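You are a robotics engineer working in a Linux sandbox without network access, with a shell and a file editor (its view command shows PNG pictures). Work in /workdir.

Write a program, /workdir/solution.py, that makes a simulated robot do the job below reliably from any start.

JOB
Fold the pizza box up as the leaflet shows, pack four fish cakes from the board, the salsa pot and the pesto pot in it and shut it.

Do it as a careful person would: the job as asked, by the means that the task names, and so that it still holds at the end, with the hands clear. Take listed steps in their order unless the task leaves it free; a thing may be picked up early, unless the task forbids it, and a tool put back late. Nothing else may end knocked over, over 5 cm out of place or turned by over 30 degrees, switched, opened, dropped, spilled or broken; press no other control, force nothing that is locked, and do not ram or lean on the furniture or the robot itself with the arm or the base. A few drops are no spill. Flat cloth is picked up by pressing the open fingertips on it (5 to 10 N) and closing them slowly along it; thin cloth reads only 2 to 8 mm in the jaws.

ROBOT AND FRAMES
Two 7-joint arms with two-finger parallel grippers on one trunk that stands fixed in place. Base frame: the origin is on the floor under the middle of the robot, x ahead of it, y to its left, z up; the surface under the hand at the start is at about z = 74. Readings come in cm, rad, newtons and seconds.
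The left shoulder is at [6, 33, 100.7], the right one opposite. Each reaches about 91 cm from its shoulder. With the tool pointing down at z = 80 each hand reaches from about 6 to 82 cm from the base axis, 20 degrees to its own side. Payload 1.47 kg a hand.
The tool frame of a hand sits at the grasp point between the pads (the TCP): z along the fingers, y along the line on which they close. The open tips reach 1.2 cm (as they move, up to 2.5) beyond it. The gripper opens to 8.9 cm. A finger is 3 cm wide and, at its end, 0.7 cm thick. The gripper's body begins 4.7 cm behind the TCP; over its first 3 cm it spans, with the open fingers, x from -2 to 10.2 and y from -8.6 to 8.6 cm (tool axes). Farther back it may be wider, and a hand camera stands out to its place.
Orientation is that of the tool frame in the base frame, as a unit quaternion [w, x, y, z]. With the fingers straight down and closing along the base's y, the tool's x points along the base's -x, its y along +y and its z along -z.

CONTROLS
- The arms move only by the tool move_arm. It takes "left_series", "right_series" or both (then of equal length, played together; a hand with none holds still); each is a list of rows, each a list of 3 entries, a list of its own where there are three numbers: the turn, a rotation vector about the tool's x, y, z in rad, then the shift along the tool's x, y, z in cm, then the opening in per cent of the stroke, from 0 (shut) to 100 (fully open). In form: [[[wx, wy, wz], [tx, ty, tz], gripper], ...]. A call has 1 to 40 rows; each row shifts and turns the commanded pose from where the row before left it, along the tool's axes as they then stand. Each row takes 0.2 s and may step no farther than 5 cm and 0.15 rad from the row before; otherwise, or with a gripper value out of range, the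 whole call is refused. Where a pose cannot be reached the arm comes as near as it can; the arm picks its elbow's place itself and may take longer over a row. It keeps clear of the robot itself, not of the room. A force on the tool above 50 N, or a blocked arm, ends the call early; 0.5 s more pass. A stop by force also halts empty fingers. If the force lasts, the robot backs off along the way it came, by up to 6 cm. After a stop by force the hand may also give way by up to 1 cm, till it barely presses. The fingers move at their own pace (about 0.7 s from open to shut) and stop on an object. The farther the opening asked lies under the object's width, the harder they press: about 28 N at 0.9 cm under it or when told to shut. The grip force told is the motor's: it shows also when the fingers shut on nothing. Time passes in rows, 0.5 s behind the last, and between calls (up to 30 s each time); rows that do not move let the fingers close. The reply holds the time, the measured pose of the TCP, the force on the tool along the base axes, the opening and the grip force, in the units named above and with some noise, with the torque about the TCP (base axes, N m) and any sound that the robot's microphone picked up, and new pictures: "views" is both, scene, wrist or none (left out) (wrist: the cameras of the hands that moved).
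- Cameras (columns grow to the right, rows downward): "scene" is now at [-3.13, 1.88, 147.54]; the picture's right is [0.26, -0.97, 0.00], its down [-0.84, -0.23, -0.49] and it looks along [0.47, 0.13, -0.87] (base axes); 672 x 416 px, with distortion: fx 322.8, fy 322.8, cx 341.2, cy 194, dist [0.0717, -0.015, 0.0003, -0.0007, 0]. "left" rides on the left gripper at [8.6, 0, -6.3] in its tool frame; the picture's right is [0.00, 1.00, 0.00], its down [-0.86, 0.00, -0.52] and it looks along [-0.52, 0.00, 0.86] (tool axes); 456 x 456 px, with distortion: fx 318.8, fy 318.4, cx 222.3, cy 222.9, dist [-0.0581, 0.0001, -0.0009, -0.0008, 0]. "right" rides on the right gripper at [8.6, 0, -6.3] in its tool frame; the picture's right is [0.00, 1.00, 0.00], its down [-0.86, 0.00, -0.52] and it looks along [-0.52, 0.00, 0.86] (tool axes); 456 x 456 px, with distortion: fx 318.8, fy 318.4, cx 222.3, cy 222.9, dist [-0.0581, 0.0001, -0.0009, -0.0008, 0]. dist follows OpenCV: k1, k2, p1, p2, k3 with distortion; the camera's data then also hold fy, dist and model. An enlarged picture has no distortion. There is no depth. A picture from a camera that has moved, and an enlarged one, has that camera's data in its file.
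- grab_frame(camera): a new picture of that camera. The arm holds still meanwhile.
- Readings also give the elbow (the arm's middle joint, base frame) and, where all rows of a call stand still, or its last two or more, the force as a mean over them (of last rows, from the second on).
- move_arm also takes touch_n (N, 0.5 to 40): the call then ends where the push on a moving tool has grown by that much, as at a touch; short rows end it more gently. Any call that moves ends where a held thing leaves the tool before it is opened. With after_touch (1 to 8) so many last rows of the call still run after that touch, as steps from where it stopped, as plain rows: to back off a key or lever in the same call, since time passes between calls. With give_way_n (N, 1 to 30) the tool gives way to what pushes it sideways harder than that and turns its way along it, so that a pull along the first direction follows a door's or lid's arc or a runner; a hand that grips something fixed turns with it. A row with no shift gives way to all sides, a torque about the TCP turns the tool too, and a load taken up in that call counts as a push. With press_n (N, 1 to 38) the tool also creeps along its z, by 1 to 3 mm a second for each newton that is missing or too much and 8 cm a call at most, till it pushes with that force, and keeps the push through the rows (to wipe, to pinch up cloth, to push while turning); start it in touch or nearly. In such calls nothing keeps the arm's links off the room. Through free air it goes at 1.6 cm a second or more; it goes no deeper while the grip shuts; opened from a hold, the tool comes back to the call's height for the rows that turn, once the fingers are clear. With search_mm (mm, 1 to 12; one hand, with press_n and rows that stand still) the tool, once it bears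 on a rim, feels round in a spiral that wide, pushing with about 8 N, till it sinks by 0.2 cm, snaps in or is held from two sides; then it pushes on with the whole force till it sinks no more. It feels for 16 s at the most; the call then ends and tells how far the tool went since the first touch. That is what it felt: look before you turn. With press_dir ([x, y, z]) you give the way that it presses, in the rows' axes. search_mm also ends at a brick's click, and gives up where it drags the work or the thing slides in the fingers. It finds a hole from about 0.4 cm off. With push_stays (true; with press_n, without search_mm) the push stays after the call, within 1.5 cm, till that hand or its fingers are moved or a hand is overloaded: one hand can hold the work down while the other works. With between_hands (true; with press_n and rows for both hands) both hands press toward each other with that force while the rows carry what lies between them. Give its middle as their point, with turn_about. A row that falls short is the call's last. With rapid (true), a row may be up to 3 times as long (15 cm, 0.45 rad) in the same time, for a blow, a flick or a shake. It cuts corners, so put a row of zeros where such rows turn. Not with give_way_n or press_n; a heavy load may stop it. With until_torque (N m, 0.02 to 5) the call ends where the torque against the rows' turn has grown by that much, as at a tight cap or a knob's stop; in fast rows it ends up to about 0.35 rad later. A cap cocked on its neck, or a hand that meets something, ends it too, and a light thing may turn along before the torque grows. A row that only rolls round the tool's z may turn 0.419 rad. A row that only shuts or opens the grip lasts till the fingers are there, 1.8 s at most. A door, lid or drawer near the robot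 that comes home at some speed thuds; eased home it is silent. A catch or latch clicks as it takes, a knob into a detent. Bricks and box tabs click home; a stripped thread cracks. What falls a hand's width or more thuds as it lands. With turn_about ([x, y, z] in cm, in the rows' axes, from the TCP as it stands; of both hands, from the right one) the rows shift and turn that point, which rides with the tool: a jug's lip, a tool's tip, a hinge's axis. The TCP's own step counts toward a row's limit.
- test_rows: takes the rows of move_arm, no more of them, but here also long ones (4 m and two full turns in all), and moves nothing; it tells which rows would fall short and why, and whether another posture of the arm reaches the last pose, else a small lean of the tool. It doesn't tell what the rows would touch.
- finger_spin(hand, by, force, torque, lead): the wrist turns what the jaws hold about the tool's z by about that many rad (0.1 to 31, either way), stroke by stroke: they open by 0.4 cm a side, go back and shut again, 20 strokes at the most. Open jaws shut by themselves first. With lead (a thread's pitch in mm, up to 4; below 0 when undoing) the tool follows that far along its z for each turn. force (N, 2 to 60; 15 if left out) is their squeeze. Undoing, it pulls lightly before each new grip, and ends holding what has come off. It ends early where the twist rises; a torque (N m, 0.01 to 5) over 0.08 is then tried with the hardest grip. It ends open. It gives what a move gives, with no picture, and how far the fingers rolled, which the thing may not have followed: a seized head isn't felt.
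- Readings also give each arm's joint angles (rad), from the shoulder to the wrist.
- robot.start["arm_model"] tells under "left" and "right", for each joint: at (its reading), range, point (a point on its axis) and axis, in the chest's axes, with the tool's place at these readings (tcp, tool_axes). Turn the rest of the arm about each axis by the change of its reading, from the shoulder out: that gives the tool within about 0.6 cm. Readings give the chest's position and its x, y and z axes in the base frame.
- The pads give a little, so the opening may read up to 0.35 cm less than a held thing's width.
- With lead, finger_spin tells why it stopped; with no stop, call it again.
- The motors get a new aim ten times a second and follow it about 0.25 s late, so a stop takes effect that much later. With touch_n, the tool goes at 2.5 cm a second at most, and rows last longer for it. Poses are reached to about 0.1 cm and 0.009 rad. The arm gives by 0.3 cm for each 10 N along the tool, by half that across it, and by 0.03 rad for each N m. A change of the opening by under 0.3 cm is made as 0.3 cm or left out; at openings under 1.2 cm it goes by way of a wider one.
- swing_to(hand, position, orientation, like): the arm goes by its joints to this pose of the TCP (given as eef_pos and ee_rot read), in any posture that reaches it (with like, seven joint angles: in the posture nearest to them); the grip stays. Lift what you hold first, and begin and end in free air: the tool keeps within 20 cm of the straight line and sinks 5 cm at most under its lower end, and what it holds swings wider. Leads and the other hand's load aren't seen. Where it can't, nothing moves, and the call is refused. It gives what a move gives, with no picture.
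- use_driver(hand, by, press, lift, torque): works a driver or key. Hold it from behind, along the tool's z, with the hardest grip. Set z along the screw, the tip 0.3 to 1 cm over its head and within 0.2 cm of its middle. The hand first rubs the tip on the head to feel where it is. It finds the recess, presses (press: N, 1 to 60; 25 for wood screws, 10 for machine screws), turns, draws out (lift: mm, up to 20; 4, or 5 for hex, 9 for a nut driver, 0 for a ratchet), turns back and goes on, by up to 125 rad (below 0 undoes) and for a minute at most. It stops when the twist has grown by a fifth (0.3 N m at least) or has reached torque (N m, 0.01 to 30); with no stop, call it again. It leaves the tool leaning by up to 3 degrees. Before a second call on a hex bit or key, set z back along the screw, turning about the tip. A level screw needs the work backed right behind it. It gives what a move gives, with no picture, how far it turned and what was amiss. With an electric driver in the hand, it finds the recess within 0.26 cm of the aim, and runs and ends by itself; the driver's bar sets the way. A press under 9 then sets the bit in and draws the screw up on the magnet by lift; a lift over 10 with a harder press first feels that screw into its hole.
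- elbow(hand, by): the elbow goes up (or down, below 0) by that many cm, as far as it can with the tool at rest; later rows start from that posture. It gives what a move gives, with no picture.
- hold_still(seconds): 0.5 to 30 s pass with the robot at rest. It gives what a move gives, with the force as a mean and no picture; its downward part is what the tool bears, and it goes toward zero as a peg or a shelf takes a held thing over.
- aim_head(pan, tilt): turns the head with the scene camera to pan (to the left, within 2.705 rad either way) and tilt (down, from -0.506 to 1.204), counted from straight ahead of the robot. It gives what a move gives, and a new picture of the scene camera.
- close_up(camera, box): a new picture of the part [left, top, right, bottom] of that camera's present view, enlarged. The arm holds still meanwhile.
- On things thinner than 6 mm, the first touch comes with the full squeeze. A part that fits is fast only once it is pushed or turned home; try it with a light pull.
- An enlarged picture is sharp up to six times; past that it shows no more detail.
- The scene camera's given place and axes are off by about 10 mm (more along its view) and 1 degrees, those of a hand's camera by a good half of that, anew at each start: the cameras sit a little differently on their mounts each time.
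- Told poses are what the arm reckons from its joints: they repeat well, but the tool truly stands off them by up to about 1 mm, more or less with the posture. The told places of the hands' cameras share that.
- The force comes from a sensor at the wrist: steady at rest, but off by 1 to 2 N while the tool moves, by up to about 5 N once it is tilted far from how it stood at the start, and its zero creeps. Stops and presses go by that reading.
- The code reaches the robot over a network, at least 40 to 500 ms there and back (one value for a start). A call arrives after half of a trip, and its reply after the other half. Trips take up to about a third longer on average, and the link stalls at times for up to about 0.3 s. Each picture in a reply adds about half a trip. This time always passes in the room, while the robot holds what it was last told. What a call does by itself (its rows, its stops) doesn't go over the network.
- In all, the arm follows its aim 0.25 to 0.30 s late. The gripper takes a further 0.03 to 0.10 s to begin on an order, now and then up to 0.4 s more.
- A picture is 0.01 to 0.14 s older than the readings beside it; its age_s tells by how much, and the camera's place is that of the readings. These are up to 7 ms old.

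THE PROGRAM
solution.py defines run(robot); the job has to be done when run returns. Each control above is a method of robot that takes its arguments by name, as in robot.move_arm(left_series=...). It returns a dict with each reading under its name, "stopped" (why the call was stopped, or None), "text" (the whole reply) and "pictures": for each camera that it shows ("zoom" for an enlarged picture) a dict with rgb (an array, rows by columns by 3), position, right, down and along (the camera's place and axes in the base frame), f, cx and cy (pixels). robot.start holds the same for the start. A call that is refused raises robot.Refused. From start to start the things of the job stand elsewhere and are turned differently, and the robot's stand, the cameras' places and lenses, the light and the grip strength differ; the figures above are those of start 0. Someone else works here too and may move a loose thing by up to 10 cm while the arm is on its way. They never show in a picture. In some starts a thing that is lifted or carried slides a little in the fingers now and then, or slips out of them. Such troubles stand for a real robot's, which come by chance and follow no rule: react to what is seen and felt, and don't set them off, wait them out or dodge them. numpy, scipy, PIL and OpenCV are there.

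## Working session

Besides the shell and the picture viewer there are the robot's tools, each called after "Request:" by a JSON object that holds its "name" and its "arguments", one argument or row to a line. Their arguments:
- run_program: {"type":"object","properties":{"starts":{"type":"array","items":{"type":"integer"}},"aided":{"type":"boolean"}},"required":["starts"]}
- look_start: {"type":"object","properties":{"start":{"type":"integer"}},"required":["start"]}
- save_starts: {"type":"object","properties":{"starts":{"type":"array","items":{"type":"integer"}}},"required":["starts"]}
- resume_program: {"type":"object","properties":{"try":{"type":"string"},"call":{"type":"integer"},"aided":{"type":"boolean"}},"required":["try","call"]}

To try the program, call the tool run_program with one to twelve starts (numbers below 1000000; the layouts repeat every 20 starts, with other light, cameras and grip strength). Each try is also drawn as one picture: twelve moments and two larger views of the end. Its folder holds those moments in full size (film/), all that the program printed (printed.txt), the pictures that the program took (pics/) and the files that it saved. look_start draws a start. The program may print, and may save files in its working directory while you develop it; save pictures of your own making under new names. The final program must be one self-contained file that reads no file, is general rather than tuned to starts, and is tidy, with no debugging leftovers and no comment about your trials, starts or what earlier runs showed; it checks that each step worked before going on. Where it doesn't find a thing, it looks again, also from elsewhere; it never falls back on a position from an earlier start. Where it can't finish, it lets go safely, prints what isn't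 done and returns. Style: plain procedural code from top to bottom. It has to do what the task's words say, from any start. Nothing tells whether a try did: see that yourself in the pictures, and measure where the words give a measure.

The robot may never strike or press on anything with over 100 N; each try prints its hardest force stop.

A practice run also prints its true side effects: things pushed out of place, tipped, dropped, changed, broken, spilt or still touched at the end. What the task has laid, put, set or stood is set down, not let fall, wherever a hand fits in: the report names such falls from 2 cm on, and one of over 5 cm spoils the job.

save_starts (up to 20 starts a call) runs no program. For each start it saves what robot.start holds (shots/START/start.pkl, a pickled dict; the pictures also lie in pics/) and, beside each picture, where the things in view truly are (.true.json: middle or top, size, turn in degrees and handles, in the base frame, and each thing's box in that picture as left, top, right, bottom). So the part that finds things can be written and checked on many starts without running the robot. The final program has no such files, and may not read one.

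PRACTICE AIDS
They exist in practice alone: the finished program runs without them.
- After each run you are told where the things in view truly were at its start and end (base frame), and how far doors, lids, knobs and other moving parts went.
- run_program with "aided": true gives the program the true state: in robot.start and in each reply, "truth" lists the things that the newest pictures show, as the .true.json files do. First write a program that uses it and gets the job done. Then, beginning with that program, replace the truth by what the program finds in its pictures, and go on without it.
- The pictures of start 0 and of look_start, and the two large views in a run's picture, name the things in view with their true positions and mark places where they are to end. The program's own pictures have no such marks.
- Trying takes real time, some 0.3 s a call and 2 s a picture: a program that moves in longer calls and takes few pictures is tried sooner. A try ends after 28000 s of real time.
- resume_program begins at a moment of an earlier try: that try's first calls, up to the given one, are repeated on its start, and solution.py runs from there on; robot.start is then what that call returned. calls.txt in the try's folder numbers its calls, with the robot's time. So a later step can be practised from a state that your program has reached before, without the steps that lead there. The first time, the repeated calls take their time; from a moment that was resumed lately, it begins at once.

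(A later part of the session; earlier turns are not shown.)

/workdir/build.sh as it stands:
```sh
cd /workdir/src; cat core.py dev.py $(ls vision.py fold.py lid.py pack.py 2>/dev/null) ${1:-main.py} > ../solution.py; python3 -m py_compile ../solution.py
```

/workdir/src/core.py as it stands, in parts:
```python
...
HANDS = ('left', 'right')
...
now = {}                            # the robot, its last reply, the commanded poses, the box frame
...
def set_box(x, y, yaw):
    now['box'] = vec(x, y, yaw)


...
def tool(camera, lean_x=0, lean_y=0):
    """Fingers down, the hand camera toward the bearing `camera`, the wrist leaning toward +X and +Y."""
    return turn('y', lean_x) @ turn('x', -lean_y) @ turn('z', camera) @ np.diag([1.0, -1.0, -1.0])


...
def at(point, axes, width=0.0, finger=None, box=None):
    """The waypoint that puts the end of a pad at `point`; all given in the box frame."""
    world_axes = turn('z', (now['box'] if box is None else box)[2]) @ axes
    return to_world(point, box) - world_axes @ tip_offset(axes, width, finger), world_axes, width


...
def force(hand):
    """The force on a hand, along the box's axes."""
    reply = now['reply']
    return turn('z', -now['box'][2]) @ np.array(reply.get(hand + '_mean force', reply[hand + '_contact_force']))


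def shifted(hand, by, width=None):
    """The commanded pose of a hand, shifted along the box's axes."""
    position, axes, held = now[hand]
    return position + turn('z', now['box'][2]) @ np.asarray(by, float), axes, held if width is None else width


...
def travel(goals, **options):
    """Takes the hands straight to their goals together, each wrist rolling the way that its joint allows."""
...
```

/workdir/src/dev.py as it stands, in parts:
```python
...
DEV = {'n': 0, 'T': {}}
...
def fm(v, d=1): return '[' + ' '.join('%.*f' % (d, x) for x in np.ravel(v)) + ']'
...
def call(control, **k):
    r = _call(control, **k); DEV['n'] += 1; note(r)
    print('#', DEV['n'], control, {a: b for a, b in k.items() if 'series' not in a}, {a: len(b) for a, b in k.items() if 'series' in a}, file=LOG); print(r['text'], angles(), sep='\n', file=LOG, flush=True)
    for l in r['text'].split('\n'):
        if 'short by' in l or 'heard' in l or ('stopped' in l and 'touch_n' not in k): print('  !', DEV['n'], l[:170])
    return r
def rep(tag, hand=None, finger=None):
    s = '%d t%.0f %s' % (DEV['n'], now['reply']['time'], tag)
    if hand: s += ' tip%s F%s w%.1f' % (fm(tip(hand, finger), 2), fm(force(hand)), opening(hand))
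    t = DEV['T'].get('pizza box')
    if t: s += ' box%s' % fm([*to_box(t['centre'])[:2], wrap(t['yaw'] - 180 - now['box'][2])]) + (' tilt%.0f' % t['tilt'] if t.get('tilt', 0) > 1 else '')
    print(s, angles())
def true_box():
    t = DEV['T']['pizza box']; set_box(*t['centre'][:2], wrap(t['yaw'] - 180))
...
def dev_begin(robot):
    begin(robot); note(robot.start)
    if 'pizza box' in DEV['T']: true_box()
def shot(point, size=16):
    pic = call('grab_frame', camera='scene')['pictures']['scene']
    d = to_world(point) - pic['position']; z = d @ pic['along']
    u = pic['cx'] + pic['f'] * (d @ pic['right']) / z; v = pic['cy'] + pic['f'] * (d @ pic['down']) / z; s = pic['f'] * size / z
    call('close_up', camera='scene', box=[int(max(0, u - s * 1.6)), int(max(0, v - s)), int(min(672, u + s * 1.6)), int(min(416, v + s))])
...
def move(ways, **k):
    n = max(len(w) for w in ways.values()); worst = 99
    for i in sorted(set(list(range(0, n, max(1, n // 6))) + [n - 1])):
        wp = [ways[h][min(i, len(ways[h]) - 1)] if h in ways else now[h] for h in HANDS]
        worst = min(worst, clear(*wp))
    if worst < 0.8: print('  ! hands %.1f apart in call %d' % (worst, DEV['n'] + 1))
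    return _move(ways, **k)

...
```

```bash
cd /workdir; cat src/dev.py src/fold.py src/lid.py src/main.py; cat src/x4.py; ls src
```

```text
# ---------------------------------------------------------------- DEV
LOG = open('log.txt', 'w')
DEV = {'n': 0, 'T': {}}
EDGE = [19,18,29,18,35,23,19,28,22,24,19,24,25,25,29,24,29,30,19,18]
XY0 = [(36.3,-8.8),(47.9,-19.7),(55.9,-12.5),(39.4,-18.3),(50.4,-31),(42.5,-14.2),(39.8,-21),(44.4,-9.7),(42.4,-19),(39.4,-19.6),(38.4,-14.8),(39.9,-17.7),(47.1,-17.2),(44.5,-9.5),(47.9,-25.5),(55.7,-19.2),(47.1,-7.7),(47.4,-23.1),(37.5,-16.4),(38.3,-14.1)]
def fm(v, d=1): return '[' + ' '.join('%.*f' % (d, x) for x in np.ravel(v)) + ']'
def note(r):
    for t in r.get('truth') or []: DEV['T'][t['name'].replace('pizza box ', '')] = t
    if r.get('truth'): DEV['truth'] = r['truth']
def angles():
    A = {''.join(w[0] for w in t['name'].split()[2:]): t['now'] for t in DEV.get('truth', []) if 'now' in t}
    return ' '.join('%s=%.0f' % (k, v) for k, v in sorted(A.items()) if abs(v) > 1.5 and not (DEV.get('back') and k in ('fw', 'iw', 'wt', 'lfe', 'rfe', 'ls', 'rs')))
_call = call
def call(control, **k):
    r = _call(control, **k); DEV['n'] += 1; note(r)
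    print('#', DEV['n'], control, {a: b for a, b in k.items() if 'series' not in a}, {a: len(b) for a, b in k.items() if 'series' in a}, file=LOG); print(r['text'], angles(), sep='\n', file=LOG, flush=True)
    for l in r['text'].split('\n'):
        if 'short by' in l or 'heard' in l or ('stopped' in l and 'touch_n' not in k): print('  !', DEV['n'], l[:170])
    return r
def rep(tag, hand=None, finger=None):
    s = '%d t%.0f %s' % (DEV['n'], now['reply']['time'], tag)
    if hand: s += ' tip%s F%s w%.1f' % (fm(tip(hand, finger), 2), fm(force(hand)), opening(hand))
    t = DEV['T'].get('pizza box')
    if t: s += ' box%s' % fm([*to_box(t['centre'])[:2], wrap(t['yaw'] - 180 - now['box'][2])]) + (' tilt%.0f' % t['tilt'] if t.get('tilt', 0) > 1 else '')
    print(s, angles())
def true_box():
    t = DEV['T']['pizza box']; set_box(*t['centre'][:2], wrap(t['yaw'] - 180))
def true_board():
    t = DEV['T'].get('board') or dict(size=[17, 27], yaw=-127, centre=[63.6, 6.3, 74.6]); a, b = t['size'][0] / 2, t['size'][1] / 2
    return (vec((a, b, 0), (-a, b, 0), (-a, -b, 0), (a, -b, 0)) @ turn('z', t['yaw']).T + vec(*t['centre']))[:, :2]
def true_edge():
    return EDGE[int(np.argmin(np.linalg.norm(np.array(XY0) - now['box'][:2], axis=1)))]
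def dev_begin(robot):
    begin(robot); note(robot.start)
    if 'pizza box' in DEV['T']: true_box()
def shot(point, size=16):
    pic = call('grab_frame', camera='scene')['pictures']['scene']
    d = to_world(point) - pic['position']; z = d @ pic['along']
    u = pic['cx'] + pic['f'] * (d @ pic['right']) / z; v = pic['cy'] + pic['f'] * (d @ pic['down']) / z; s = pic['f'] * size / z
    call('close_up', camera='scene', box=[int(max(0, u - s * 1.6)), int(max(0, v - s)), int(min(672, u + s * 1.6)), int(min(416, v + s))])
def hand_boxes(w):
    d = tip_depth(w); k = 5.3 + 3.3 * w / 8.89; B = []
    for s in (1, -1):
        for (y0, y1, z0, z1) in ((w / 2, w / 2 + .6, d - .9, d), (w / 2, w / 2 + 1.33, d - 4.05, d - .9), (w / 2, (w / 2 + 1.33 + k) / 2, d - 5.2, d - 3.6), (w / 4, k, -7.0, d - 5.2)):
            B.append(((-1.6, min(s * y0, s * y1), z0), (1.6, max(s * y0, s * y1), z1)))
    B += [((-2.2, -5.2, -7.7), (2.2, 5.2, -4.9)), ((-3.7, -5.2, -15), (3.7, 5.2, -7.7)), ((-6, -1.5, -12.5), (-3.3, 1.5, -8)), ((3, -.7, -10), (8, .7, -7)), ((7, -1.7, -9.5), (10.4, 1.7, -5)), ((-4.5, -4.5, -27), (4.5, 4.5, -15))]
    return np.array(B)
_G = np.array([(a, b, c) for a in np.linspace(0, 1, 5) for b in np.linspace(0, 1, 5) for c in np.linspace(0, 1, 5) if {a, b, c} & {0, 1}])
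def hand_points(wp):
    B = hand_boxes(wp[2]); return (B[:, None, 0] + _G[None] * (B[:, None, 1] - B[:, None, 0])).reshape(-1, 3) @ wp[1].T + wp[0]
def sdist(P, wp):
    B = hand_boxes(wp[2]); q = ((P - wp[0]) @ wp[1])[:, None]
    e = np.maximum(B[None, :, 0] - q, q - B[None, :, 1]); return np.linalg.norm(np.maximum(e, 0), axis=2) + np.minimum(e.max(2), 0)
def clear(a, b):
    if np.linalg.norm(a[0] - b[0]) > 35: return 20
    return min(sdist(hand_points(a), b).min(), sdist(hand_points(b), a).min())
_move = move
def move(ways, **k):
    n = max(len(w) for w in ways.values()); worst = 99
    for i in sorted(set(list(range(0, n, max(1, n // 6))) + [n - 1])):
        wp = [ways[h][min(i, len(ways[h]) - 1)] if h in ways else now[h] for h in HANDS]
        worst = min(worst, clear(*wp))
    if worst < 0.8: print('  ! hands %.1f apart in call %d' % (worst, DEV['n'] + 1))
    return _move(ways, **k)

def watch_lid():
    DEV['back'] = 1; shot((0, -24, 4), 13); print('seen', [t['name'].replace('pizza box ', '') for t in DEV['truth']])

# ---------------------------------------------------------------- folding

OUTLINE = vec((9.3, 20.2), (9.7, 15.3), (14.4, 15.3), (14.5, -14.8), (13.2, -30.5), (7.6, -36.8),
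              (-7.6, -36.8), (-13.2, -30.5), (-14.5, -14.8), (-14.4, 15.3), (-9.7, 15.3), (-9.3, 20.2))


def other(hand):
    return 'left' if hand == 'right' else 'right'


def facing(hand, lean_x=0, lean=0):
    """Jaws across the box, the camera toward the lid, the wrist leaning toward the arm's own side."""
    return tool(-90, lean_x, lean * OWN[hand])


def gap_to(polygon, points):
    contour = np.asarray(polygon, np.float32)
    return min(-cv2.pointPolygonTest(contour, (float(p[0]), float(p[1])), True) for p in points)


def work_place(board, table_edge):
    """Square to the robot, near the table's edge, with room for a finger between the blank and the board."""
    x = max(table_edge + 18, 36)
    rim = np.concatenate([np.linspace(a, b, 12) for a, b in zip(OUTLINE, np.roll(OUTLINE, 1, 0))])
    needed = np.concatenate([rim, [(-3, 25), (0, 25), (3, 25)]])
    y = -14.0
    while gap_to(board, needed + (x, y)) < 2 or gap_to(OUTLINE + (x, y), board) < 2:
        y -= 0.5
    return vec(x, y, 0)


def drag_blank(goal):
    """Slides the flat blank to `goal` under the fingertips of both hands."""
    spots = {'left': vec(0, 6, 0), 'right': vec(2, -28, 0)}
    axes = {hand: facing(hand, lean=18) for hand in HANDS}

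    def pose(hand, height, box=None):
        return at(spots[hand] + vec(0, 0, height), axes[hand], 0, box=box)

    travel({hand: pose(hand, 15) for hand in HANDS})
    move({hand: [pose(hand, 2.0)] for hand in HANDS})
    move({hand: [pose(hand, 0.5)] for hand in HANDS}, step=0.6, settle=2)
    bear({hand: (None, None, 15) for hand in HANDS})
    depth = {hand: 0.5 + now[hand][0][2] - pose(hand, 0.5)[0][2] for hand in HANDS}
    start = now['box']
    away = start + np.append(turn('z', start[2])[:2, 1] * -1.5, 0)
    count = int(max(np.linalg.norm((goal - away)[:2]) / 1.2, abs(goal[2] - away[2]) / 3)) + 1
    stations = [start, away] + [away + (goal - away) * (i + 1) / count for i in range(count)]
    move({hand: [pose(hand, depth[hand], box) for box in stations] for hand in HANDS}, settle=2)
    set_box(*goal)
    rep('dragged', 'left'); rep('dragged', 'right')
    move({hand: [pose(hand, 8)] for hand in HANDS})


def hold_floor(hand, x, y, lean_x, newtons):
    """Holds the box down with shut fingers on its floor until that hand is moved again."""
    axes = facing(hand, lean_x, 18)
    move({hand: [at((x, y, 9), axes), at((x, y, 1.25), axes)]})
    toward = turn('z', -now['box'][2])[:2, :2] @ (SHOULDER[hand] - now[hand][0][:2])
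    move({hand: [shifted(hand, (0, 0, -0.45)), shifted(hand, (*(toward / np.linalg.norm(toward) * 0.012 * newtons), -0.45 - 0.035 * newtons))]}, step=0.5, settle=2)
    bear({hand: (0, 0, newtons)}, within=4)


def fold_side(side):
    """Folds the far (+1) or the near (-1) side wall well past upright, so that it springs back to nearly so."""
    hand = 'right' if side > 0 else 'left'
    out = vec(side, 0, 0)

    def pose(x, z, tilt, width=STROKE):
        return at((side * x, 1.5 * OWN[hand], z), facing(hand, side * tilt, 0), width, out)

    def arc(angle, radius, width, inward=0.0):
        return pose(hinge + radius * cos(angle) + 0.15 * sin(angle) - inward, radius * sin(angle), np.interp(angle, (6, 35), (3, 12)), width)

    hinge = HALF
    travel({hand: pose(hinge + WALL + 1.2, 9, 3), other(hand): at((-4 * side, -1.5 * OWN[hand], 9), facing(other(hand), -12 * side, 18))})
    hold_floor(other(hand), -4 * side, -1.5 * OWN[hand], -12 * side, 28)
    rep('held', other(hand))
    for attempt in range(5):
        edge = hinge + WALL
        move({hand: [pose(edge + 1.0, 4, 3), pose(edge + 1.0, 0.6, 3), pose(edge + 1.0, 0.2, 3), pose(edge + 1.0, -0.2, 3), pose(edge + 0.4, -0.25, 3), pose(edge - 0.1, -0.3, 3), pose(edge - 0.6, -0.35, 3)]}, settle=2)
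        rep('seat', hand, out)
        bear({hand: (14 * side, None, 4)}, within=3.5, give=(0.085, 0, 0.035))
        rep('edge', hand, out)
        move({hand: [shifted(hand, (0, 0, 0.55 + 0.035 * (force(hand)[2] - 4)))]}, step=0.3, settle=2)
        rep('off', hand, out)
        bear({hand: (14 * side, None, None)}, within=2, give=(0.085, 0, 0), tries=2)
        rep('off', hand, out)
        hinge = side * tip(hand, out)[0] - WALL
        push = side * (turn('z', -now['box'][2]) @ (measured(hand)[0] - now[hand][0]))[0]
        way = [arc(a, WALL, STROKE, push) for a in (7, 10, 14, 18, 23, 28, 34)]
        way += [arc(a, r, w, push * k) for a, r, w, k in ((41, 4.6, 8, 0.9), (49, 4.3, 7, 0.7), (58, 4.0, 6, 0.6), (68, 3.7, 5, 0.5), (79, 3.5, 4, 0.4), (90, 3.5, 3, 0.3))]
        move({hand: way}, settle=2)
        rep('90', hand, out)
        if side * force(hand)[0] > 2:
            break
        move({hand: [pose(hinge + WALL + 1, 4.5, 3)]})
    else:
        raise Trouble('a side wall would not come up')
    move({hand: [arc(a, r, 2.5, 0.25) for a, r in ((105, 3.6), (120, 3.8), (133, 3.9), (143, 3.9), (150, 3.9))]}, settle=2)
    call('hold_still', seconds=5)
    rep('over', hand, out)
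    move({hand: [arc(a, 3.8, w) for a, w in ((130, 3), (110, 4), (90, 5), (60, 7))] + [pose(hinge + 3, 9, 3, 7)]})
    rep('free', hand, out)


def fold_ear(hand, side, end, shut, seconds=0, lean_x=0):
    """Sweeps an ear (end +1: front, -1: back) inward with one finger and squeezes it toward its side wall."""
    axes = facing(hand, lean_x)

    def pose(x, y, z, width):
        return at((side * x, end * y, z), axes, width, (-side, 0, 0))

    travel({hand: pose(13.6, 13, 9, 0)})
    move({hand: [pose(13.6, 13, 2.2, 0), pose(10, 13, 2.2, 1), pose(7.6, 12.3, 2.2, 4), pose(7.2, 10.8, 2.2, 5), pose(7.2, 8.5, 2.2, 5),
                 pose(7.6, 7.2, 2.2, 4.4)]}, step=1.6)
    rep('ear in', hand, (-side, 0, 0))
    move({hand: [pose(9.85 - w, 7.2, 2.2, w) for w in (2.6, shut)]}, settle=3)
    if seconds:
        call('hold_still', seconds=seconds)
    rep('ear shut', hand, (-side, 0, 0))
    move({hand: [pose(7.6, 7.2, 2.2, 4.4), pose(7.2, 8.5, 2.2, 5), pose(7.2, 11, 2.2, 5), pose(7.2, 14, 2.4, 5), pose(7.2, 14, 9, 5)]})
    rep('ear free', hand, (-side, 0, 0))


def fold_front():
    hand, out = 'left', vec(0, 1, 0)
    length = 9.95

    def pose(y, z, tilt, width, finger):
        return at((0, y, z), tool(0, 0, tilt), width, finger)

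    def arc(angle, radius, width, inward=0.0):
        return pose(hinge + radius * cos(angle) + 0.15 * sin(angle) - inward, radius * sin(angle), np.interp(angle, (3, 20), (3, 12)), width, out)

    hinge = HALF
    travel({hand: pose(hinge + length + 1.2, 9, 3, STROKE, out)})
    for attempt in range(5):
        edge = hinge + length
        move({hand: [pose(edge + y, z, 3, STROKE, out) for y, z in ((1, 4), (1, 0.6), (1, 0.2), (1, -0.2), (0.4, -0.25), (-0.1, -0.3), (-0.7, -0.35))]}, settle=2)
        rep('seat', hand, out)
        bear({hand: (None, 12, 4)})
        rep('edge', hand, out)
        hinge = tip(hand, out)[1] - length
        push = (turn('z', -now['box'][2]) @ (measured(hand)[0] - now[hand][0]))[1]
        way = [arc(a, length, STROKE, push) for a in (1, 3, 6, 9, 13, 17, 22, 28)]
        way += [arc(a, r, w, push * k) for a, r, w, k in ((35, 10.1, 8, 0.8), (43, 9.7, 7, 0.6), (52, 9.2, 6, 0.4), (62, 8.8, 5, 0.3), (72, 8.5, 5, 0.2))]
        move({hand: way}, settle=2)
        rep('72', hand, out)
        lifted = force(hand)[1] > 1.2
        move({hand: [arc(50, 9, 7), arc(30, 11.5, 7)]})
        rep('rest', hand, out)
        if lifted:
            break
    else:
        raise Trouble('the front wall would not come up')
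    now['hinge'] = hinge


def roll_front():
    hand, out = 'left', vec(0, 1, 0)

    def pose(y, z, lean, width):
        return at((0, HALF + y, z), tool(0, 0, lean), width, -out)

    move({hand: [pose(13, 12, 10, 0), pose(11.5, 4, 10, 0)]})
    move({hand: [pose(*p) for p in ((9.5, 4.0, 10, 0), (7.5, 5.3, 15, 0), (5, 6.9, 25, 1), (2.8, 7.8, 35, 3), (0.8, 8.2, 42, 4.8),
                                    (-0.7, 8.0, 46, 5.6), (-2.0, 7.5, 47, 5.4), (-3.1, 6.8, 44, 4.6))]}, step=1.5, settle=2)
    rep('up', hand, -out)
    move({hand: [pose(*p) for p in ((-3.3, 5.6, 30, 4.05), (-3.1, 4.6, 17, 3.45), (-2.8, 3.4, 0, 3.0), (-2.4, 2.2, 0, 2.6), (-2.4, 1.0, 0, 2.6))]}, step=0.5, settle=2)
    rep('down', hand, -out)
    move({hand: [pose(*p) for p in ((-2.1, 1.1, 0, 2.3), (-1.7, 1.3, 0, 1.9), (-1.3, 1.5, 0, 1.5), (-0.9, 1.6, 0, 1.1), (-0.35, 1.7, 0, 0))]}, step=0.25, settle=3)
    rep('squeezed', hand, -out)
    move({hand: [pose(-1.8, 1.6, 0, 3)] * 3})
    move({hand: [pose(-1.8, 7, 0, 3), pose(-0.4, 7, 0, 0), pose(-0.4, 6, 0, 0)]})
    move({hand: [pose(-0.4, 4.5, 0, 0)]}, step=0.4, settle=3)
    rep('pressed', hand, -out)
    move({hand: [pose(-0.4, 8, 0, 0)]})


def grip_front():
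    """The left hand takes the box by its front wall."""
    def pose(z, width):
        return at((0, HALF - 0.35, z), tool(0), width)

    travel({'left': pose(9, 4)})
    move({'left': [pose(2.2, 4), pose(2.2, 0.9)]})
    move({'left': [(*now['left'][:2], 0)]}, settle=2)
    rep('front held', 'left')


def slide_box(goal):
    box = now['box']
    position, axes, width = now['left']
    held = to_box(position)
    move({'left': [(to_world(held, goal), turn('z', goal[2] - box[2]) @ axes, width)]}, step=1.5, swing=0.05)
    set_box(*goal)


def on_side(angle, lean, width, y=3.5, z=2.6):
    """The left hand astride the near side wall, with the tray tipped up by `angle` about the back crease."""
    pivot = vec(0, -HALF, CARD / 2)
    point = pivot + turn('x', angle) @ (vec(-HALF, y, z) - pivot)
    axes = tool(-90, 0, lean)
    return at(point + axes[:, 2] * 1.0, axes, width)


def fold_panel(hand, out, hinge, along, wide, over, newtons, lean=0):
    """Lifts a flat panel by its edge, folds it past upright to `over` degrees and lets the crease set."""
    def pose(reach, z, tilt, width=STROKE):
        axes = facing(hand, out[0] * tilt, lean) if out[0] else tool(0, 0, out[1] * tilt)
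        return at(out * reach + along + vec(0, 0, z), axes, width, out)

    def arc(angle, radius, width, inward=0.0):
        return pose(hinge + radius * wide * cos(angle) + 0.15 * sin(angle) - inward, radius * wide * sin(angle) - 0.15 * min(cos(angle), 0), np.interp(angle, (6, 35), (3, 12)), width)

    def push_with(n, down):
        return [n * out[0] if out[0] else None, n * out[1] if out[1] else None, down]

    travel({hand: pose(hinge + wide + 1.2, 9, 3)})
    for attempt in range(5):
        edge = hinge + wide
        move({hand: [pose(edge + x, z, 3) for x, z in ((1, 4), (1, 0.6), (1, 0.2), (1, -0.1), (0.4, -0.1), (-0.1, -0.15), (-0.6, -0.2))]}, settle=2)
        rep('seat', hand, out)
        bear({hand: push_with(newtons, 2)}, within=2.5, give=(0.085, 0.085, 0.035))
        rep('edge', hand, out)
        hinge = tip(hand, out) @ out - wide
        push = (turn('z', -now['box'][2]) @ (measured(hand)[0] - now[hand][0])) @ out
        way = [arc(a, 1, STROKE, push) for a in (3, 7, 12, 18, 25, 34)]
        way += [arc(a, r, w, push * k) for a, r, w, k in ((41, 0.95, 8, 0.9), (49, 0.89, 7, 0.7), (58, 0.82, 6, 0.5), (68, 0.76, 5, 0.4), (79, 0.72, 4, 0.3), (90, 0.72, 3, 0.2))]
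        move({hand: way}, settle=2)
        rep('90', hand, out)
        if force(hand) @ out > 1:
            break
        move({hand: [pose(hinge + wide + 1, 4.5, 3)]})
    else:
        raise Trouble('a panel would not come up')
    move({hand: [arc(a, 0.76, 2.5, 0.1) for a in np.linspace(105, over, 6)]}, settle=2)
    call('hold_still', seconds=5)
    rep('over', hand, out)
    move({hand: [arc(a, 0.78, w) for a, w in ((145, 2.5), (130, 3), (110, 4), (90, 5), (60, 7))] + [pose(hinge + 3, 9, 3, 7)]})
    rep('free', hand, out)
def run(robot):
    dev_begin(robot)
    goal = work_place(true_board(), true_edge())
    print('from', fm(now['box']), 'to', fm(goal))
    drag_blank(goal)
    true_box()
    fold_side(1)
    move({'left': [shifted('left', (0, 0, 10))]})
    true_box()
    fold_side(-1)
    move({'right': [shifted('right', (0, 0, 8))], 'left': [shifted('left', (0, 12, 3))]})
    true_box(); rep('SIDES')
    hold_floor('right', 0, -3, 0, 25)
    true_box()
    fold_ear('left', -1, 1, 2.2)
    fold_ear('left', 1, 1, 2.2)
    true_box(); rep('EARS')
    fold_front()
    true_box()
    roll_front()
def run(robot):
    dev_begin(robot)
    now['left']=(*now['left'][:2],0); DEV['back']=1
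    move({'left':[shifted('left',(0,0,-0.6))]},settle=2); bear({'left':(0,0,20)})
    def push(y,z,lean,w=0): return at((0,y,z),tool(0,0,-lean),w,(0,-1,0))
    travel({'right':push(-42,16,50)})
    move({'right':[push(-40,2.2,50),push(-28,2.2,50)]},step=3)
    for p in ((-24,5,50),(-20,6,50),(-17,4,50),(-15,2.2,50),(-13.3,1.9,50),(-12.6,2.6,50),(-11.7,3.2,50),(-10.8,3.5,50),(-10.2,3.6,50),(-9.8,3.6,50)):
        if not move({'right':[push(*p)]},step=1,settle=2): return
        rep('push','right')
    call('hold_still',seconds=5)
    move({'right':[push(-14,2.5,50),push(-24,2.5,50)]},step=1.5,settle=3); rep('rest','right')
    move({'left':[shifted('left',(0,0,1)),shifted('left',(0,5,8)),shifted('left',(0,18,9))]})
    axes=facing('left',0,35)
    move({'left':[at((0,14,3.6),axes)]}); 
    shot((0,-10,8),18); rep('rest')
core.py
dev.py
fold.py
lid.py
main.py
x1.py
x2.py
x3.py
x4.py
```

View /workdir/pics/leaf.png

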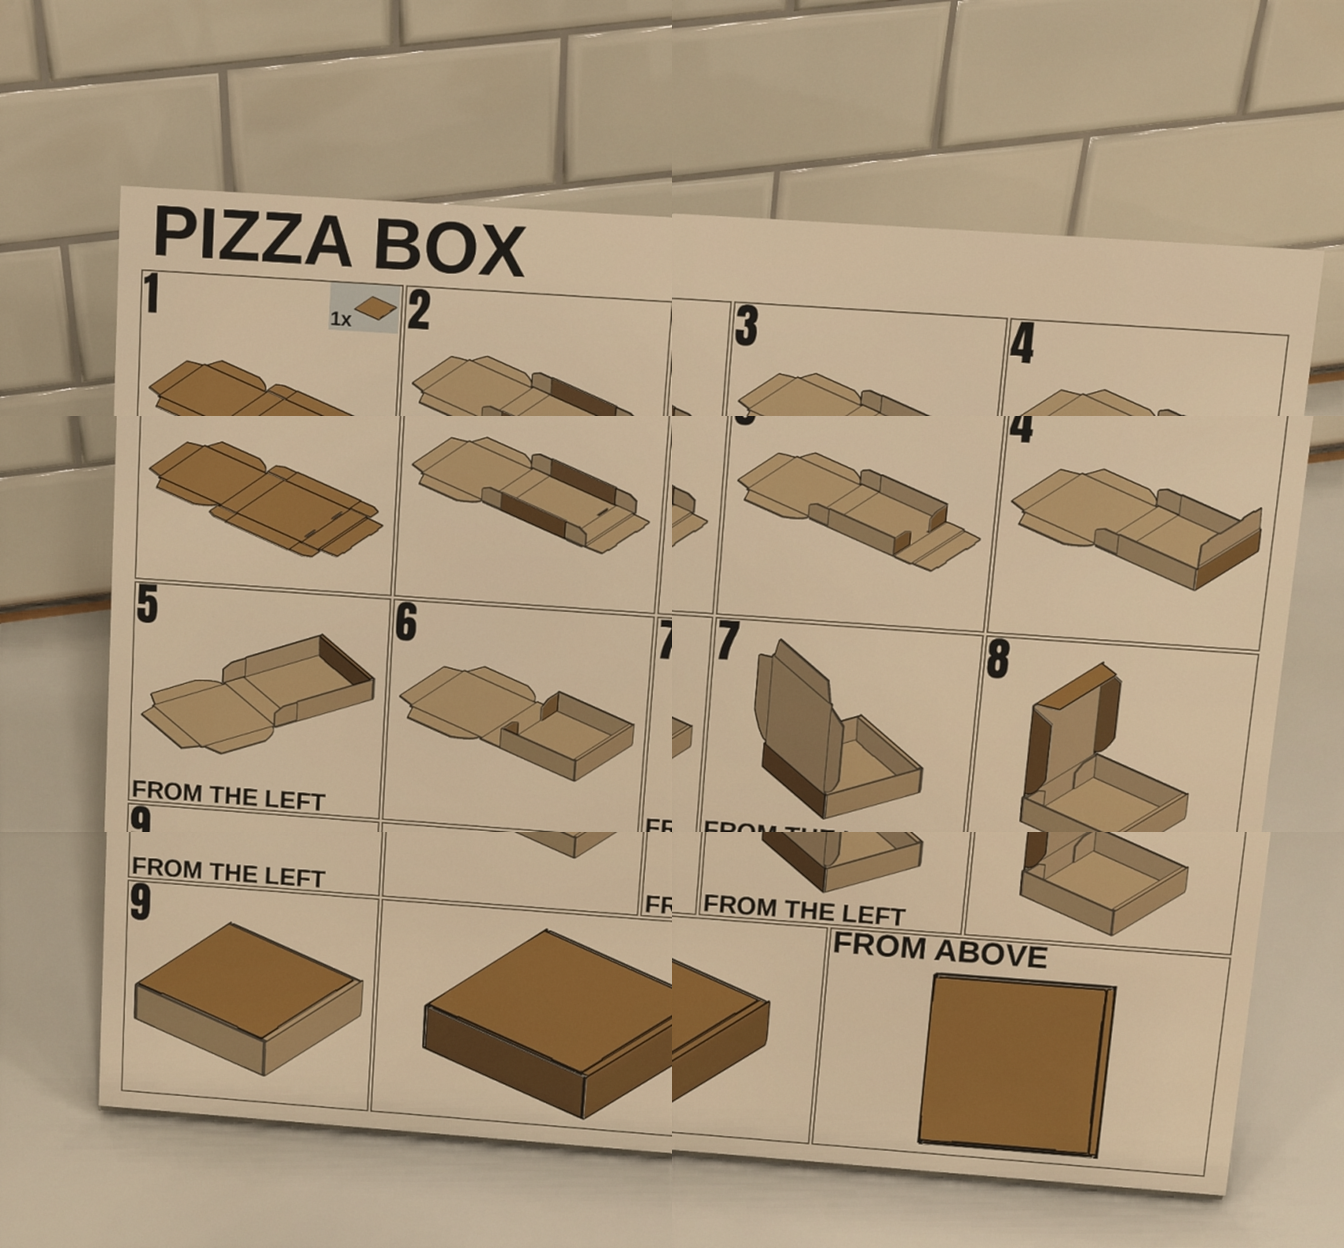

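```bash
cd /workdir; tail -5 runs/036_start0/calls.txt; ls runs/036_start0/pics | tail -3; cat src/x2.py src/x3.py; tail -32 runs/036_start0/log.txt
```

```text
229 454.5 s move_arm
230 456.9 s move_arm
231 458.3 s move_arm
232 458.5 s grab_frame
233 458.7 s close_up
283_scene.png
284_zoom.json
284_zoom.png
def run(robot):
    dev_begin(robot)
    hand='right'; side=1; out=vec(1,0,0); hinge=HALF-0.4
    now[hand]=(now[hand][0],now[hand][1],3.0)
    now['box'][0]+=0.4
    def pose(x, z, tilt, width=STROKE):
        return at((side * x, 1.5 * OWN[hand], z), facing(hand, side * tilt, 0), width, out)
    def arc(angle, radius, width, inward=0.0):
        return pose(hinge + radius * cos(angle) + 0.15 * sin(angle) - inward, radius * sin(angle), 12, width)
    def free():
        move({hand: [arc(a, 3.8, w) for a, w in ((130, 3), (110, 4), (90, 5), (60, 7))]},settle=3); rep('free',hand,out)
    def back():
        move({hand: [arc(a, 3.8, w) for a, w in ((70,6),(90, 4),(110, 3),(125, 2.5),(137,2.5))]},settle=2)
    import time
    for s in (2,4,8,16,30,30):
        back(); rep('in',hand,out); call('hold_still',seconds=s); rep('held %d'%s,hand,out); free()
    call('hold_still',seconds=20); rep('later')
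def run(robot):
    dev_begin(robot)
    hand, out = 'left', vec(0, 1, 0)
    def pose(x, y, z, lean, width):
        return at((x, HALF + y, z), tool(0, 0, lean), width)
    for t in DEV['truth']:
        if 'wall' in t['name'] : print(t['name'], fm(to_box(t['centre']),2), fm(to_box(t['pivot']),2), t['now'])
    shot((0,9,2),8)
    move({hand: [pose(0,-0.4, 9, 0, 0),pose(0,-0.4, 6, 0, 0)]})
    for z in (5.4,5.1,4.8,4.5,4.2):
        move({hand: [pose(0,-0.4, z, 0, 0)]}, step=1, settle=2); rep('press', hand)
    call('hold_still', seconds=4)
    move({hand: [pose(0,-0.4, 9, 0, 0)]}, settle=3); rep('free', hand)
    move({hand: [pose(0,10, 14, 0, 0)]})
    shot((0,9,2),8)
chest axes: [[1.0, 0.0001, 0.0], [-0.0001, 1.0, 0.0], [0.0, 0.0, 1.0]]
head pan, tilt: [0.26, 1.061]
bw=39 lbe=88 lf=102 llw=90 rlw=90
# 19 move_arm {} {'left_series': 3}
time: 458.3
left_eef_pos: [38.84, 10.3, 78.58]
left_ee_rot: [-0.217, -0.663, 0.687, -0.203]
left_contact_force: [-0.1, 0.5, 0.1]
left_ft_torque: [-0.04, -0.05, 0.0]
left_grip_width: 0.0
left_finger_force: 21.6
left_joint angles: [0.55, 0.113, -0.124, 2.573, 1.264, 0.602, -2.307]
left_elbow: [13.6, 29.11, 129.21]
right_eef_pos: [37.6, -30.67, 77.99]
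right_ee_rot: [-0.423, 0.906, -0.017, 0.01]
right_contact_force: [-0.6, -0.8, 0.0]
right_ft_torque: [-0.01, -0.04, -0.04]
right_grip_width: 0.0
right_finger_force: 22.8
right_joint angles: [-0.028, 0.218, -0.375, 2.566, 1.033, 1.108, -1.215]
right_elbow: [17.11, -35.19, 128.21]
left joints allow a turn about the tool's z of: [0.698, -5.236]
chest position: [-0.01, 0.01, 100.71]
chest axes: [[1.0, -0.0001, 0.0001], [0.0001, 1.0, 0.0], [-0.0001, 0.0, 1.0]]
head pan, tilt: [0.262, 1.061]
bw=39 lbe=88 lf=102 llw=90 rlw=90
# 20 grab_frame {'camera': 'scene'} {}
taken
bw=39 lf=102 llw=90 rlw=90
# 21 close_up {'camera': 'scene', 'box': [333, 120, 582, 276]} {}
2.68 times; it has an f, cx and cy of its own
bw=39 lf=102 llw=90 rlw=90
```

View /workdir/runs/036_start0/pics/284_zoom.png

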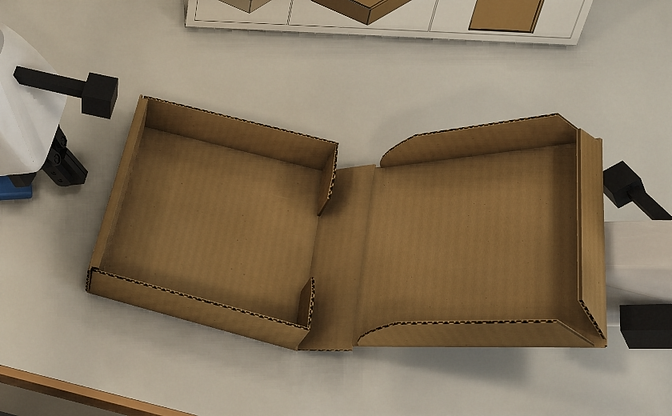

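```bash
cd /workdir; cat > src/x5.py <<'EOF'
def run(robot):
    dev_begin(robot)
    for h in HANDS: now[h]=(*now[h][:2],0)
    shot((0,-10,8),18); true_box(); rep('start')
    def stop(y,z): return at((0,y,z),tool(0,0,35),0)
    travel({'left':stop(16,8)})
    move({'left':[stop(13,3.2),stop(10.5,3.2)]},step=1.5,settle=1); rep('stop','left')
    def push(y,z,lean,w=0): return at((0,y,z),tool(0,0,-lean),w,(0,-1,0))
    for p in ((-15,2.2,50),(-13.3,1.9,50),(-12.6,2.6,52),(-11.7,3.2,55),(-10.8,3.5,58),(-10.2,3.6,62)):
        if not move({'right':[push(*p)]},step=1.5,settle=1): return
    rep('upright','right',(0,-1,0)); rep('upright','left')
    for p in ((-10.0,3.5,62,3),(-9.9,3.4,62,5.5),(-9.8,3.3,62,8),(-9.8,3.3,52,8),(-9.8,3.3,42,8),(-9.8,3.3,34,8),(-9.8,3.3,27,8),(-9.8,3.3,22,8),(-9.8,3.3,17,8),(-9.8,3.3,13,8)):
        if not move({'right':[push(*p)]},step=1,swing=0.06,settle=2): return
        rep('die %d'%p[2],'right',(0,-1,0)); print('     left',fm(force('left')))
        if p[2] in (34,22,13): shot((0,-2,6),13)
EOF
sh build.sh x5.py
```

```text
(no output)
```

Request:
{"name": "resume_program", "arguments": {
  "try": "runs/036_start0",
  "call": 233,
  "aided": true
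}}

```text
start 0: the program ran to its end; ended at 489 s after 26 calls; force stops 0; side effects: cake box back is still touched; cake box lid is still touched; cake box front is still touched; picture: runs/037_start0/film.png
truly, at the start (base frame, cm): pizza box middle [36.3, -8.8, 74.1], turned -178.0 degrees; fish cake middle [44.7, 29.6, 76.2], turned 169.0 degrees; pizza box inside top [36.3, -9.0, 74.3], turned -178.0 degrees; fish cake middle [34.0, 35.1, 76.2], turned 19.0 degrees; fish cake middle [36.8, 26.9, 76.2], turned 119.0 degrees; fish cake middle [41.9, 37.8, 76.2], turned 69.0 degrees; salsa pot middle [39.7, 18.4, 76.5], turned -161.0 degrees; pesto pot middle [47.6, 21.1, 76.5], turned -141.0 degrees; pizza box left front ear middle [47.8, 3.9, 74.1], turned to -0.0 degrees (shut 90.0, open 0.0); pizza box left side middle [48.3, -8.4, 74.1], turned to 0.0 degrees (shut 90.0, open 0.0); pizza box front wall middle [35.8, 3.2, 74.1], turned to -0.0 degrees (shut 90.0, open 0.0); pizza box wall top middle [35.7, 6.0, 74.1], turned to -0.0 degrees (shut 90.0, open 0.0); pizza box inner wall middle [35.6, 8.7, 74.1], turned to 0.0 degrees (shut 90.0, open 0.0); pizza box left back ear middle [48.8, -20.4, 74.1], turned to 0.0 degrees (shut 90.0, open 0.0); pizza box back wall middle [36.8, -20.9, 74.1], turned to -0.0 degrees (shut 90.0, open 0.0); board middle [40.8, 28.1, 74.6], turned -161.0 degrees
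truly, at the end (base frame, cm): pizza box middle [38.3, -4.7, 75.7], turned 178.0 degrees; pizza box inside top [38.3, -4.9, 75.9], turned 178.0 degrees; fish cake middle [34.0, 35.1, 76.2], turned 19.0 degrees; fish cake middle [36.8, 26.9, 76.2], turned 119.0 degrees; fish cake middle [41.9, 37.8, 76.2], turned 69.0 degrees; salsa pot middle [39.7, 18.4, 76.5], turned -161.0 degrees; pizza box wall top middle [38.6, 5.2, 79.0], turned to 82.4 degrees (shut 90.0, open 0.0); pizza box back wall middle [37.9, -13.8, 79.7], turned to 90.9 degrees (shut 90.0, open 0.0); pizza box front wall middle [38.6, 5.2, 76.5], turned to 90.5 degrees (shut 90.0, open 0.0); pizza box lid flap middle [38.6, 4.1, 77.5], turned to 101.2 degrees (shut 90.0, open 0.0); pizza box inner wall middle [38.6, 4.5, 76.7], turned to 96.7 degrees (shut 90.0, open 0.0); pizza box lid middle [38.3, -4.3, 80.7], turned to 88.1 degrees (shut 90.0, open 0.0); pizza box left back ear middle [45.0, -13.2, 79.6], turned to 101.6 degrees (shut 90.0, open 0.0); pizza box right back ear middle [30.9, -12.8, 79.5], turned to 100.3 degrees (shut 90.0, open 0.0); pizza box left lid wing middle [47.5, -4.6, 78.8], turned to 89.5 degrees (shut 90.0, open 0.0); pizza box right lid wing middle [29.1, -3.9, 78.8], turned to 90.0 degrees (shut 90.0, open 0.0)
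truly, parts that move: pizza box left front ear turns from 90 (shut) to 0 (open) degrees: -0 at the start, -0 to -0 on the way, -0 at the end; pizza box left side turns from 90 (shut) to 0 (open) degrees: 0 at the start, 0 to 88.8 on the way, 88.8 at the end; pizza box front wall turns from 90 (shut) to 0 (open) degrees: -0 at the start, -0 to 90.6 on the way, 90.5 at the end; pizza box wall top turns from 90 (shut) to 0 (open) degrees: -0 at the start, -0 to 82.4 on the way, 82.4 at the end; pizza box inner wall turns from 90 (shut) to 0 (open) degrees: 0 at the start, 0 to 96.7 on the way, 96.7 at the end; pizza box left back ear turns from 90 (shut) to 0 (open) degrees: 0 at the start, 0 to 114.9 on the way, 101.6 at the end; pizza box back wall turns from 90 (shut) to 0 (open) degrees: -0 at the start, -0 to 91.5 on the way, 90.9 at the end; pizza box right side turns from 90 (shut) to 0 (open) degrees: 90.3 at the start, 90.1 to 90.3 on the way, 90.1 at the end
2 t459 start box[0.0 0.0 0.0] bw=39 fw=90 iw=97 lbe=88 lf=102 llw=90 rlw=90 wt=82
4 t464 stop tip[-0.01 10.54 3.20] F[-0.2 0.3 -0.1] w0.0 box[0.0 0.0 0.0] bw=39 fw=90 iw=97 lf=102 llw=90 rlw=90 rs=90 wt=82
10 t472 upright tip[0.06 -10.20 3.65] F[-0.3 -3.4 -0.2] w0.0 box[-0.0 0.1 0.0] tilt2 bw=83 fw=90 iw=97 lbe=89 llw=90 rbe=91 rlw=90 wt=82
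10 t472 upright tip[-0.01 10.66 3.23] F[-0.2 3.1 -0.3] w0.0 box[-0.0 0.1 0.0] tilt2 bw=83 fw=90 iw=97 lbe=89 llw=90 rbe=91 rlw=90 wt=82
11 t474 die 62 tip[0.05 -10.08 3.44] F[-0.6 -4.1 -0.1] w3.0 box[0.0 -0.2 0.0] tilt6 bw=90 fw=90 iw=97 lbe=90 llw=90 rbe=91 rlw=90 wt=82
     left [0.1 3.6 -0.5]
12 t475 die 62 tip[0.12 -10.05 3.41] F[-0.5 -4.8 0.6] w5.7 box[0.0 -0.4 0.0] tilt12 bw=90 fw=90 iw=97 lbe=90 ls=89 rbe=91 rs=90 wt=82
     left [-0.2 4.5 -1.3]
13 t476 die 62 tip[0.09 -10.02 3.26] F[-0.4 -4.6 1.0] w8.2 box[0.0 -0.6 0.0] tilt18 bw=90 fw=90 iw=97 lbe=90 ls=89 rbe=91 rs=90 wt=82
     left [-0.2 4.2 -1.5]
14 t478 die 52 tip[0.13 -10.12 3.36] F[-0.6 -8.4 2.6] w8.2 box[0.0 -0.3 0.0] tilt18 bw=91 fw=90 iw=97 l=8 lbe=92 ls=89 rbe=92 rs=90 wt=82
     left [0.1 7.8 -3.0]
15 t480 die 42 tip[0.17 -10.27 3.52] F[-0.6 -14.0 5.4] w8.0 box[0.1 0.1 0.0] tilt18 bw=91 fw=91 iw=97 l=25 lbe=113 ls=89 rbe=113 rs=90 wt=82
     left [0.2 13.3 -3.6]
16 t482 die 34 tip[0.23 -10.33 3.60] F[-1.2 -18.8 7.4] w7.8 box[0.1 0.3 0.0] tilt18 bw=92 fw=91 iw=97 l=44 lbe=115 lf=102 ls=89 rbe=115 wt=82
     left [-0.2 16.8 -3.0]
19 t484 die 27 tip[0.04 -10.16 3.30] F[-0.7 -8.2 1.1] w8.2 box[0.0 0.0 0.0] tilt10 bw=91 fw=90 iw=97 l=69 lbe=111 lf=101 llw=90 rbe=111 rlw=90 wt=82
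     left [0.1 7.8 -0.7]
20 t485 die 22 tip[-0.01 -10.18 3.30] F[-0.6 -7.1 0.6] w8.3 box[0.0 -0.1 0.0] tilt10 bw=91 fw=90 iw=97 l=85 lbe=108 lf=101 llw=90 rbe=108 rlw=90 wt=82
     left [-0.1 6.8 -0.7]
23 t487 die 17 tip[0.03 -10.17 3.39] F[-0.4 -7.7 0.9] w8.3 box[0.0 -0.1 0.0] tilt10 bw=91 fw=90 iw=97 l=88 lbe=102 lf=101 llw=90 rbe=102 rlw=90 wt=82
     left [-0.2 7.3 -0.8]
24 t489 die 13 tip[-0.07 -10.15 3.34] F[-0.6 -8.7 1.2] w8.2 box[0.0 0.0 0.0] tilt9 bw=91 fw=90 iw=97 l=88 lbe=102 lf=101 llw=90 rbe=100 rlw=90 wt=82
     left [-0.1 8.2 -0.5]
```

```bash
cd /workdir; cat > mont.py <<'EOF'
import sys, glob
from PIL import Image
def mont(files, out, cols=2, w=672):
    ims=[Image.open(f).convert('RGB') for f in files]
    ims=[i.resize((w,int(i.height*w/i.width))) for i in ims]
    h=max(i.height for i in ims); rows=(len(ims)+cols-1)//cols
    M=Image.new('RGB',(w*cols,h*rows))
    for k,i in enumerate(ims): M.paste(i,((k%cols)*w,(k//cols)*h))
    M.save(out)
if __name__=='__main__':
    run=sorted(glob.glob('runs/%s*'%sys.argv[1]))[-1]; kind=sys.argv[2]; n=int(sys.argv[3])
    mont(sorted(glob.glob(run+'/pics/*%s.png'%kind))[-n:], 'pics/m.png', int(sys.argv[4]) if len(sys.argv)>4 else 2, int(sys.argv[5]) if len(sys.argv)>5 else 560)
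EOF
python3 mont.py 037 zoom 3
```

```text
(no output)
```

View /workdir/pics/m.png

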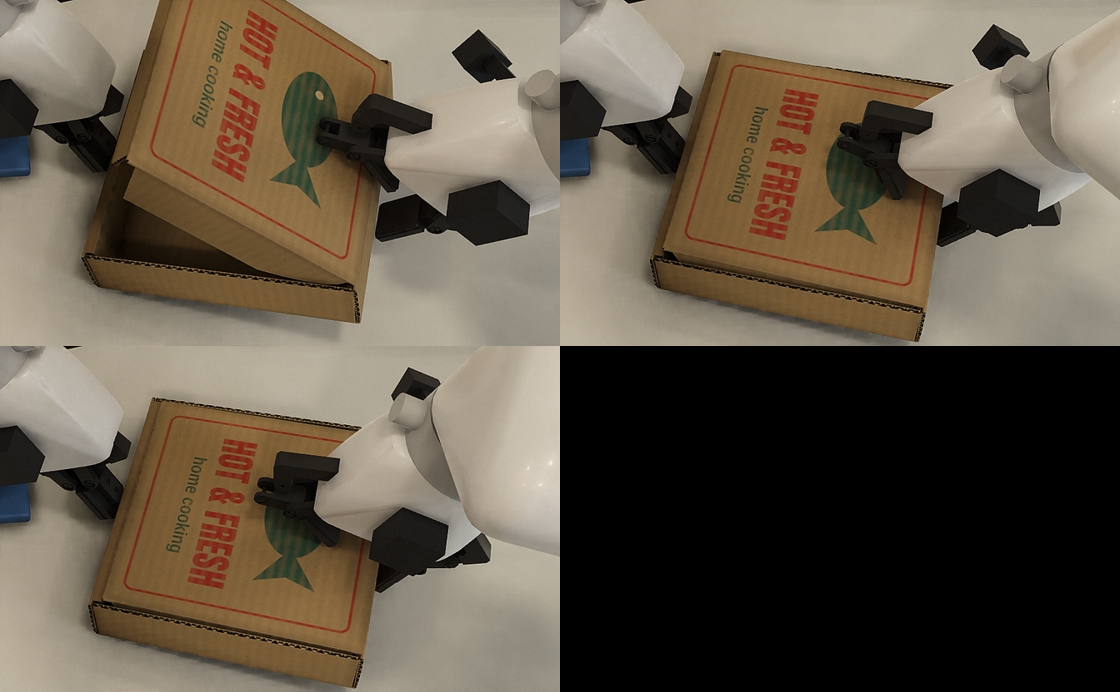

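```bash
cd /workdir; cat > src/x5.py <<'EOF'
def run(robot):
    dev_begin(robot)
    now['left']=(*now['left'][:2],0); set_box(38.3,-4.7,-2)
    def push(y,z,lean,w=0): return at((0,y,z),tool(0,0,-lean),w,(0,-1,0))
    move({'right':[shifted('right',(0,-0.6,-0.3))]},step=0.3,settle=2); rep('eased','right')
    move({'right':[shifted('right',(0,-0.6,-0.3))]},step=0.3,settle=2); rep('eased','right')
    move({'right':[shifted('right',(0,-0.3,2)),shifted('right',(0,-2,4))]},step=0.5,settle=3); rep('off','right')
    move({'right':[shifted('right',(0,-8,8))],'left':[shifted('left',(0,3,9))]},settle=3)
    shot((0,-2,6),13); rep('free')
    for t in DEV['truth']:
        if 'lid' in t['name']: print({k:v for k,v in t.items() if k!='box'})
    call('hold_still',seconds=15); shot((0,-2,6),13); rep('later')
EOF
sh build.sh x5.py; tail -1 runs/037_start0/calls.txt
```

```text
259 488.9 s close_up
```

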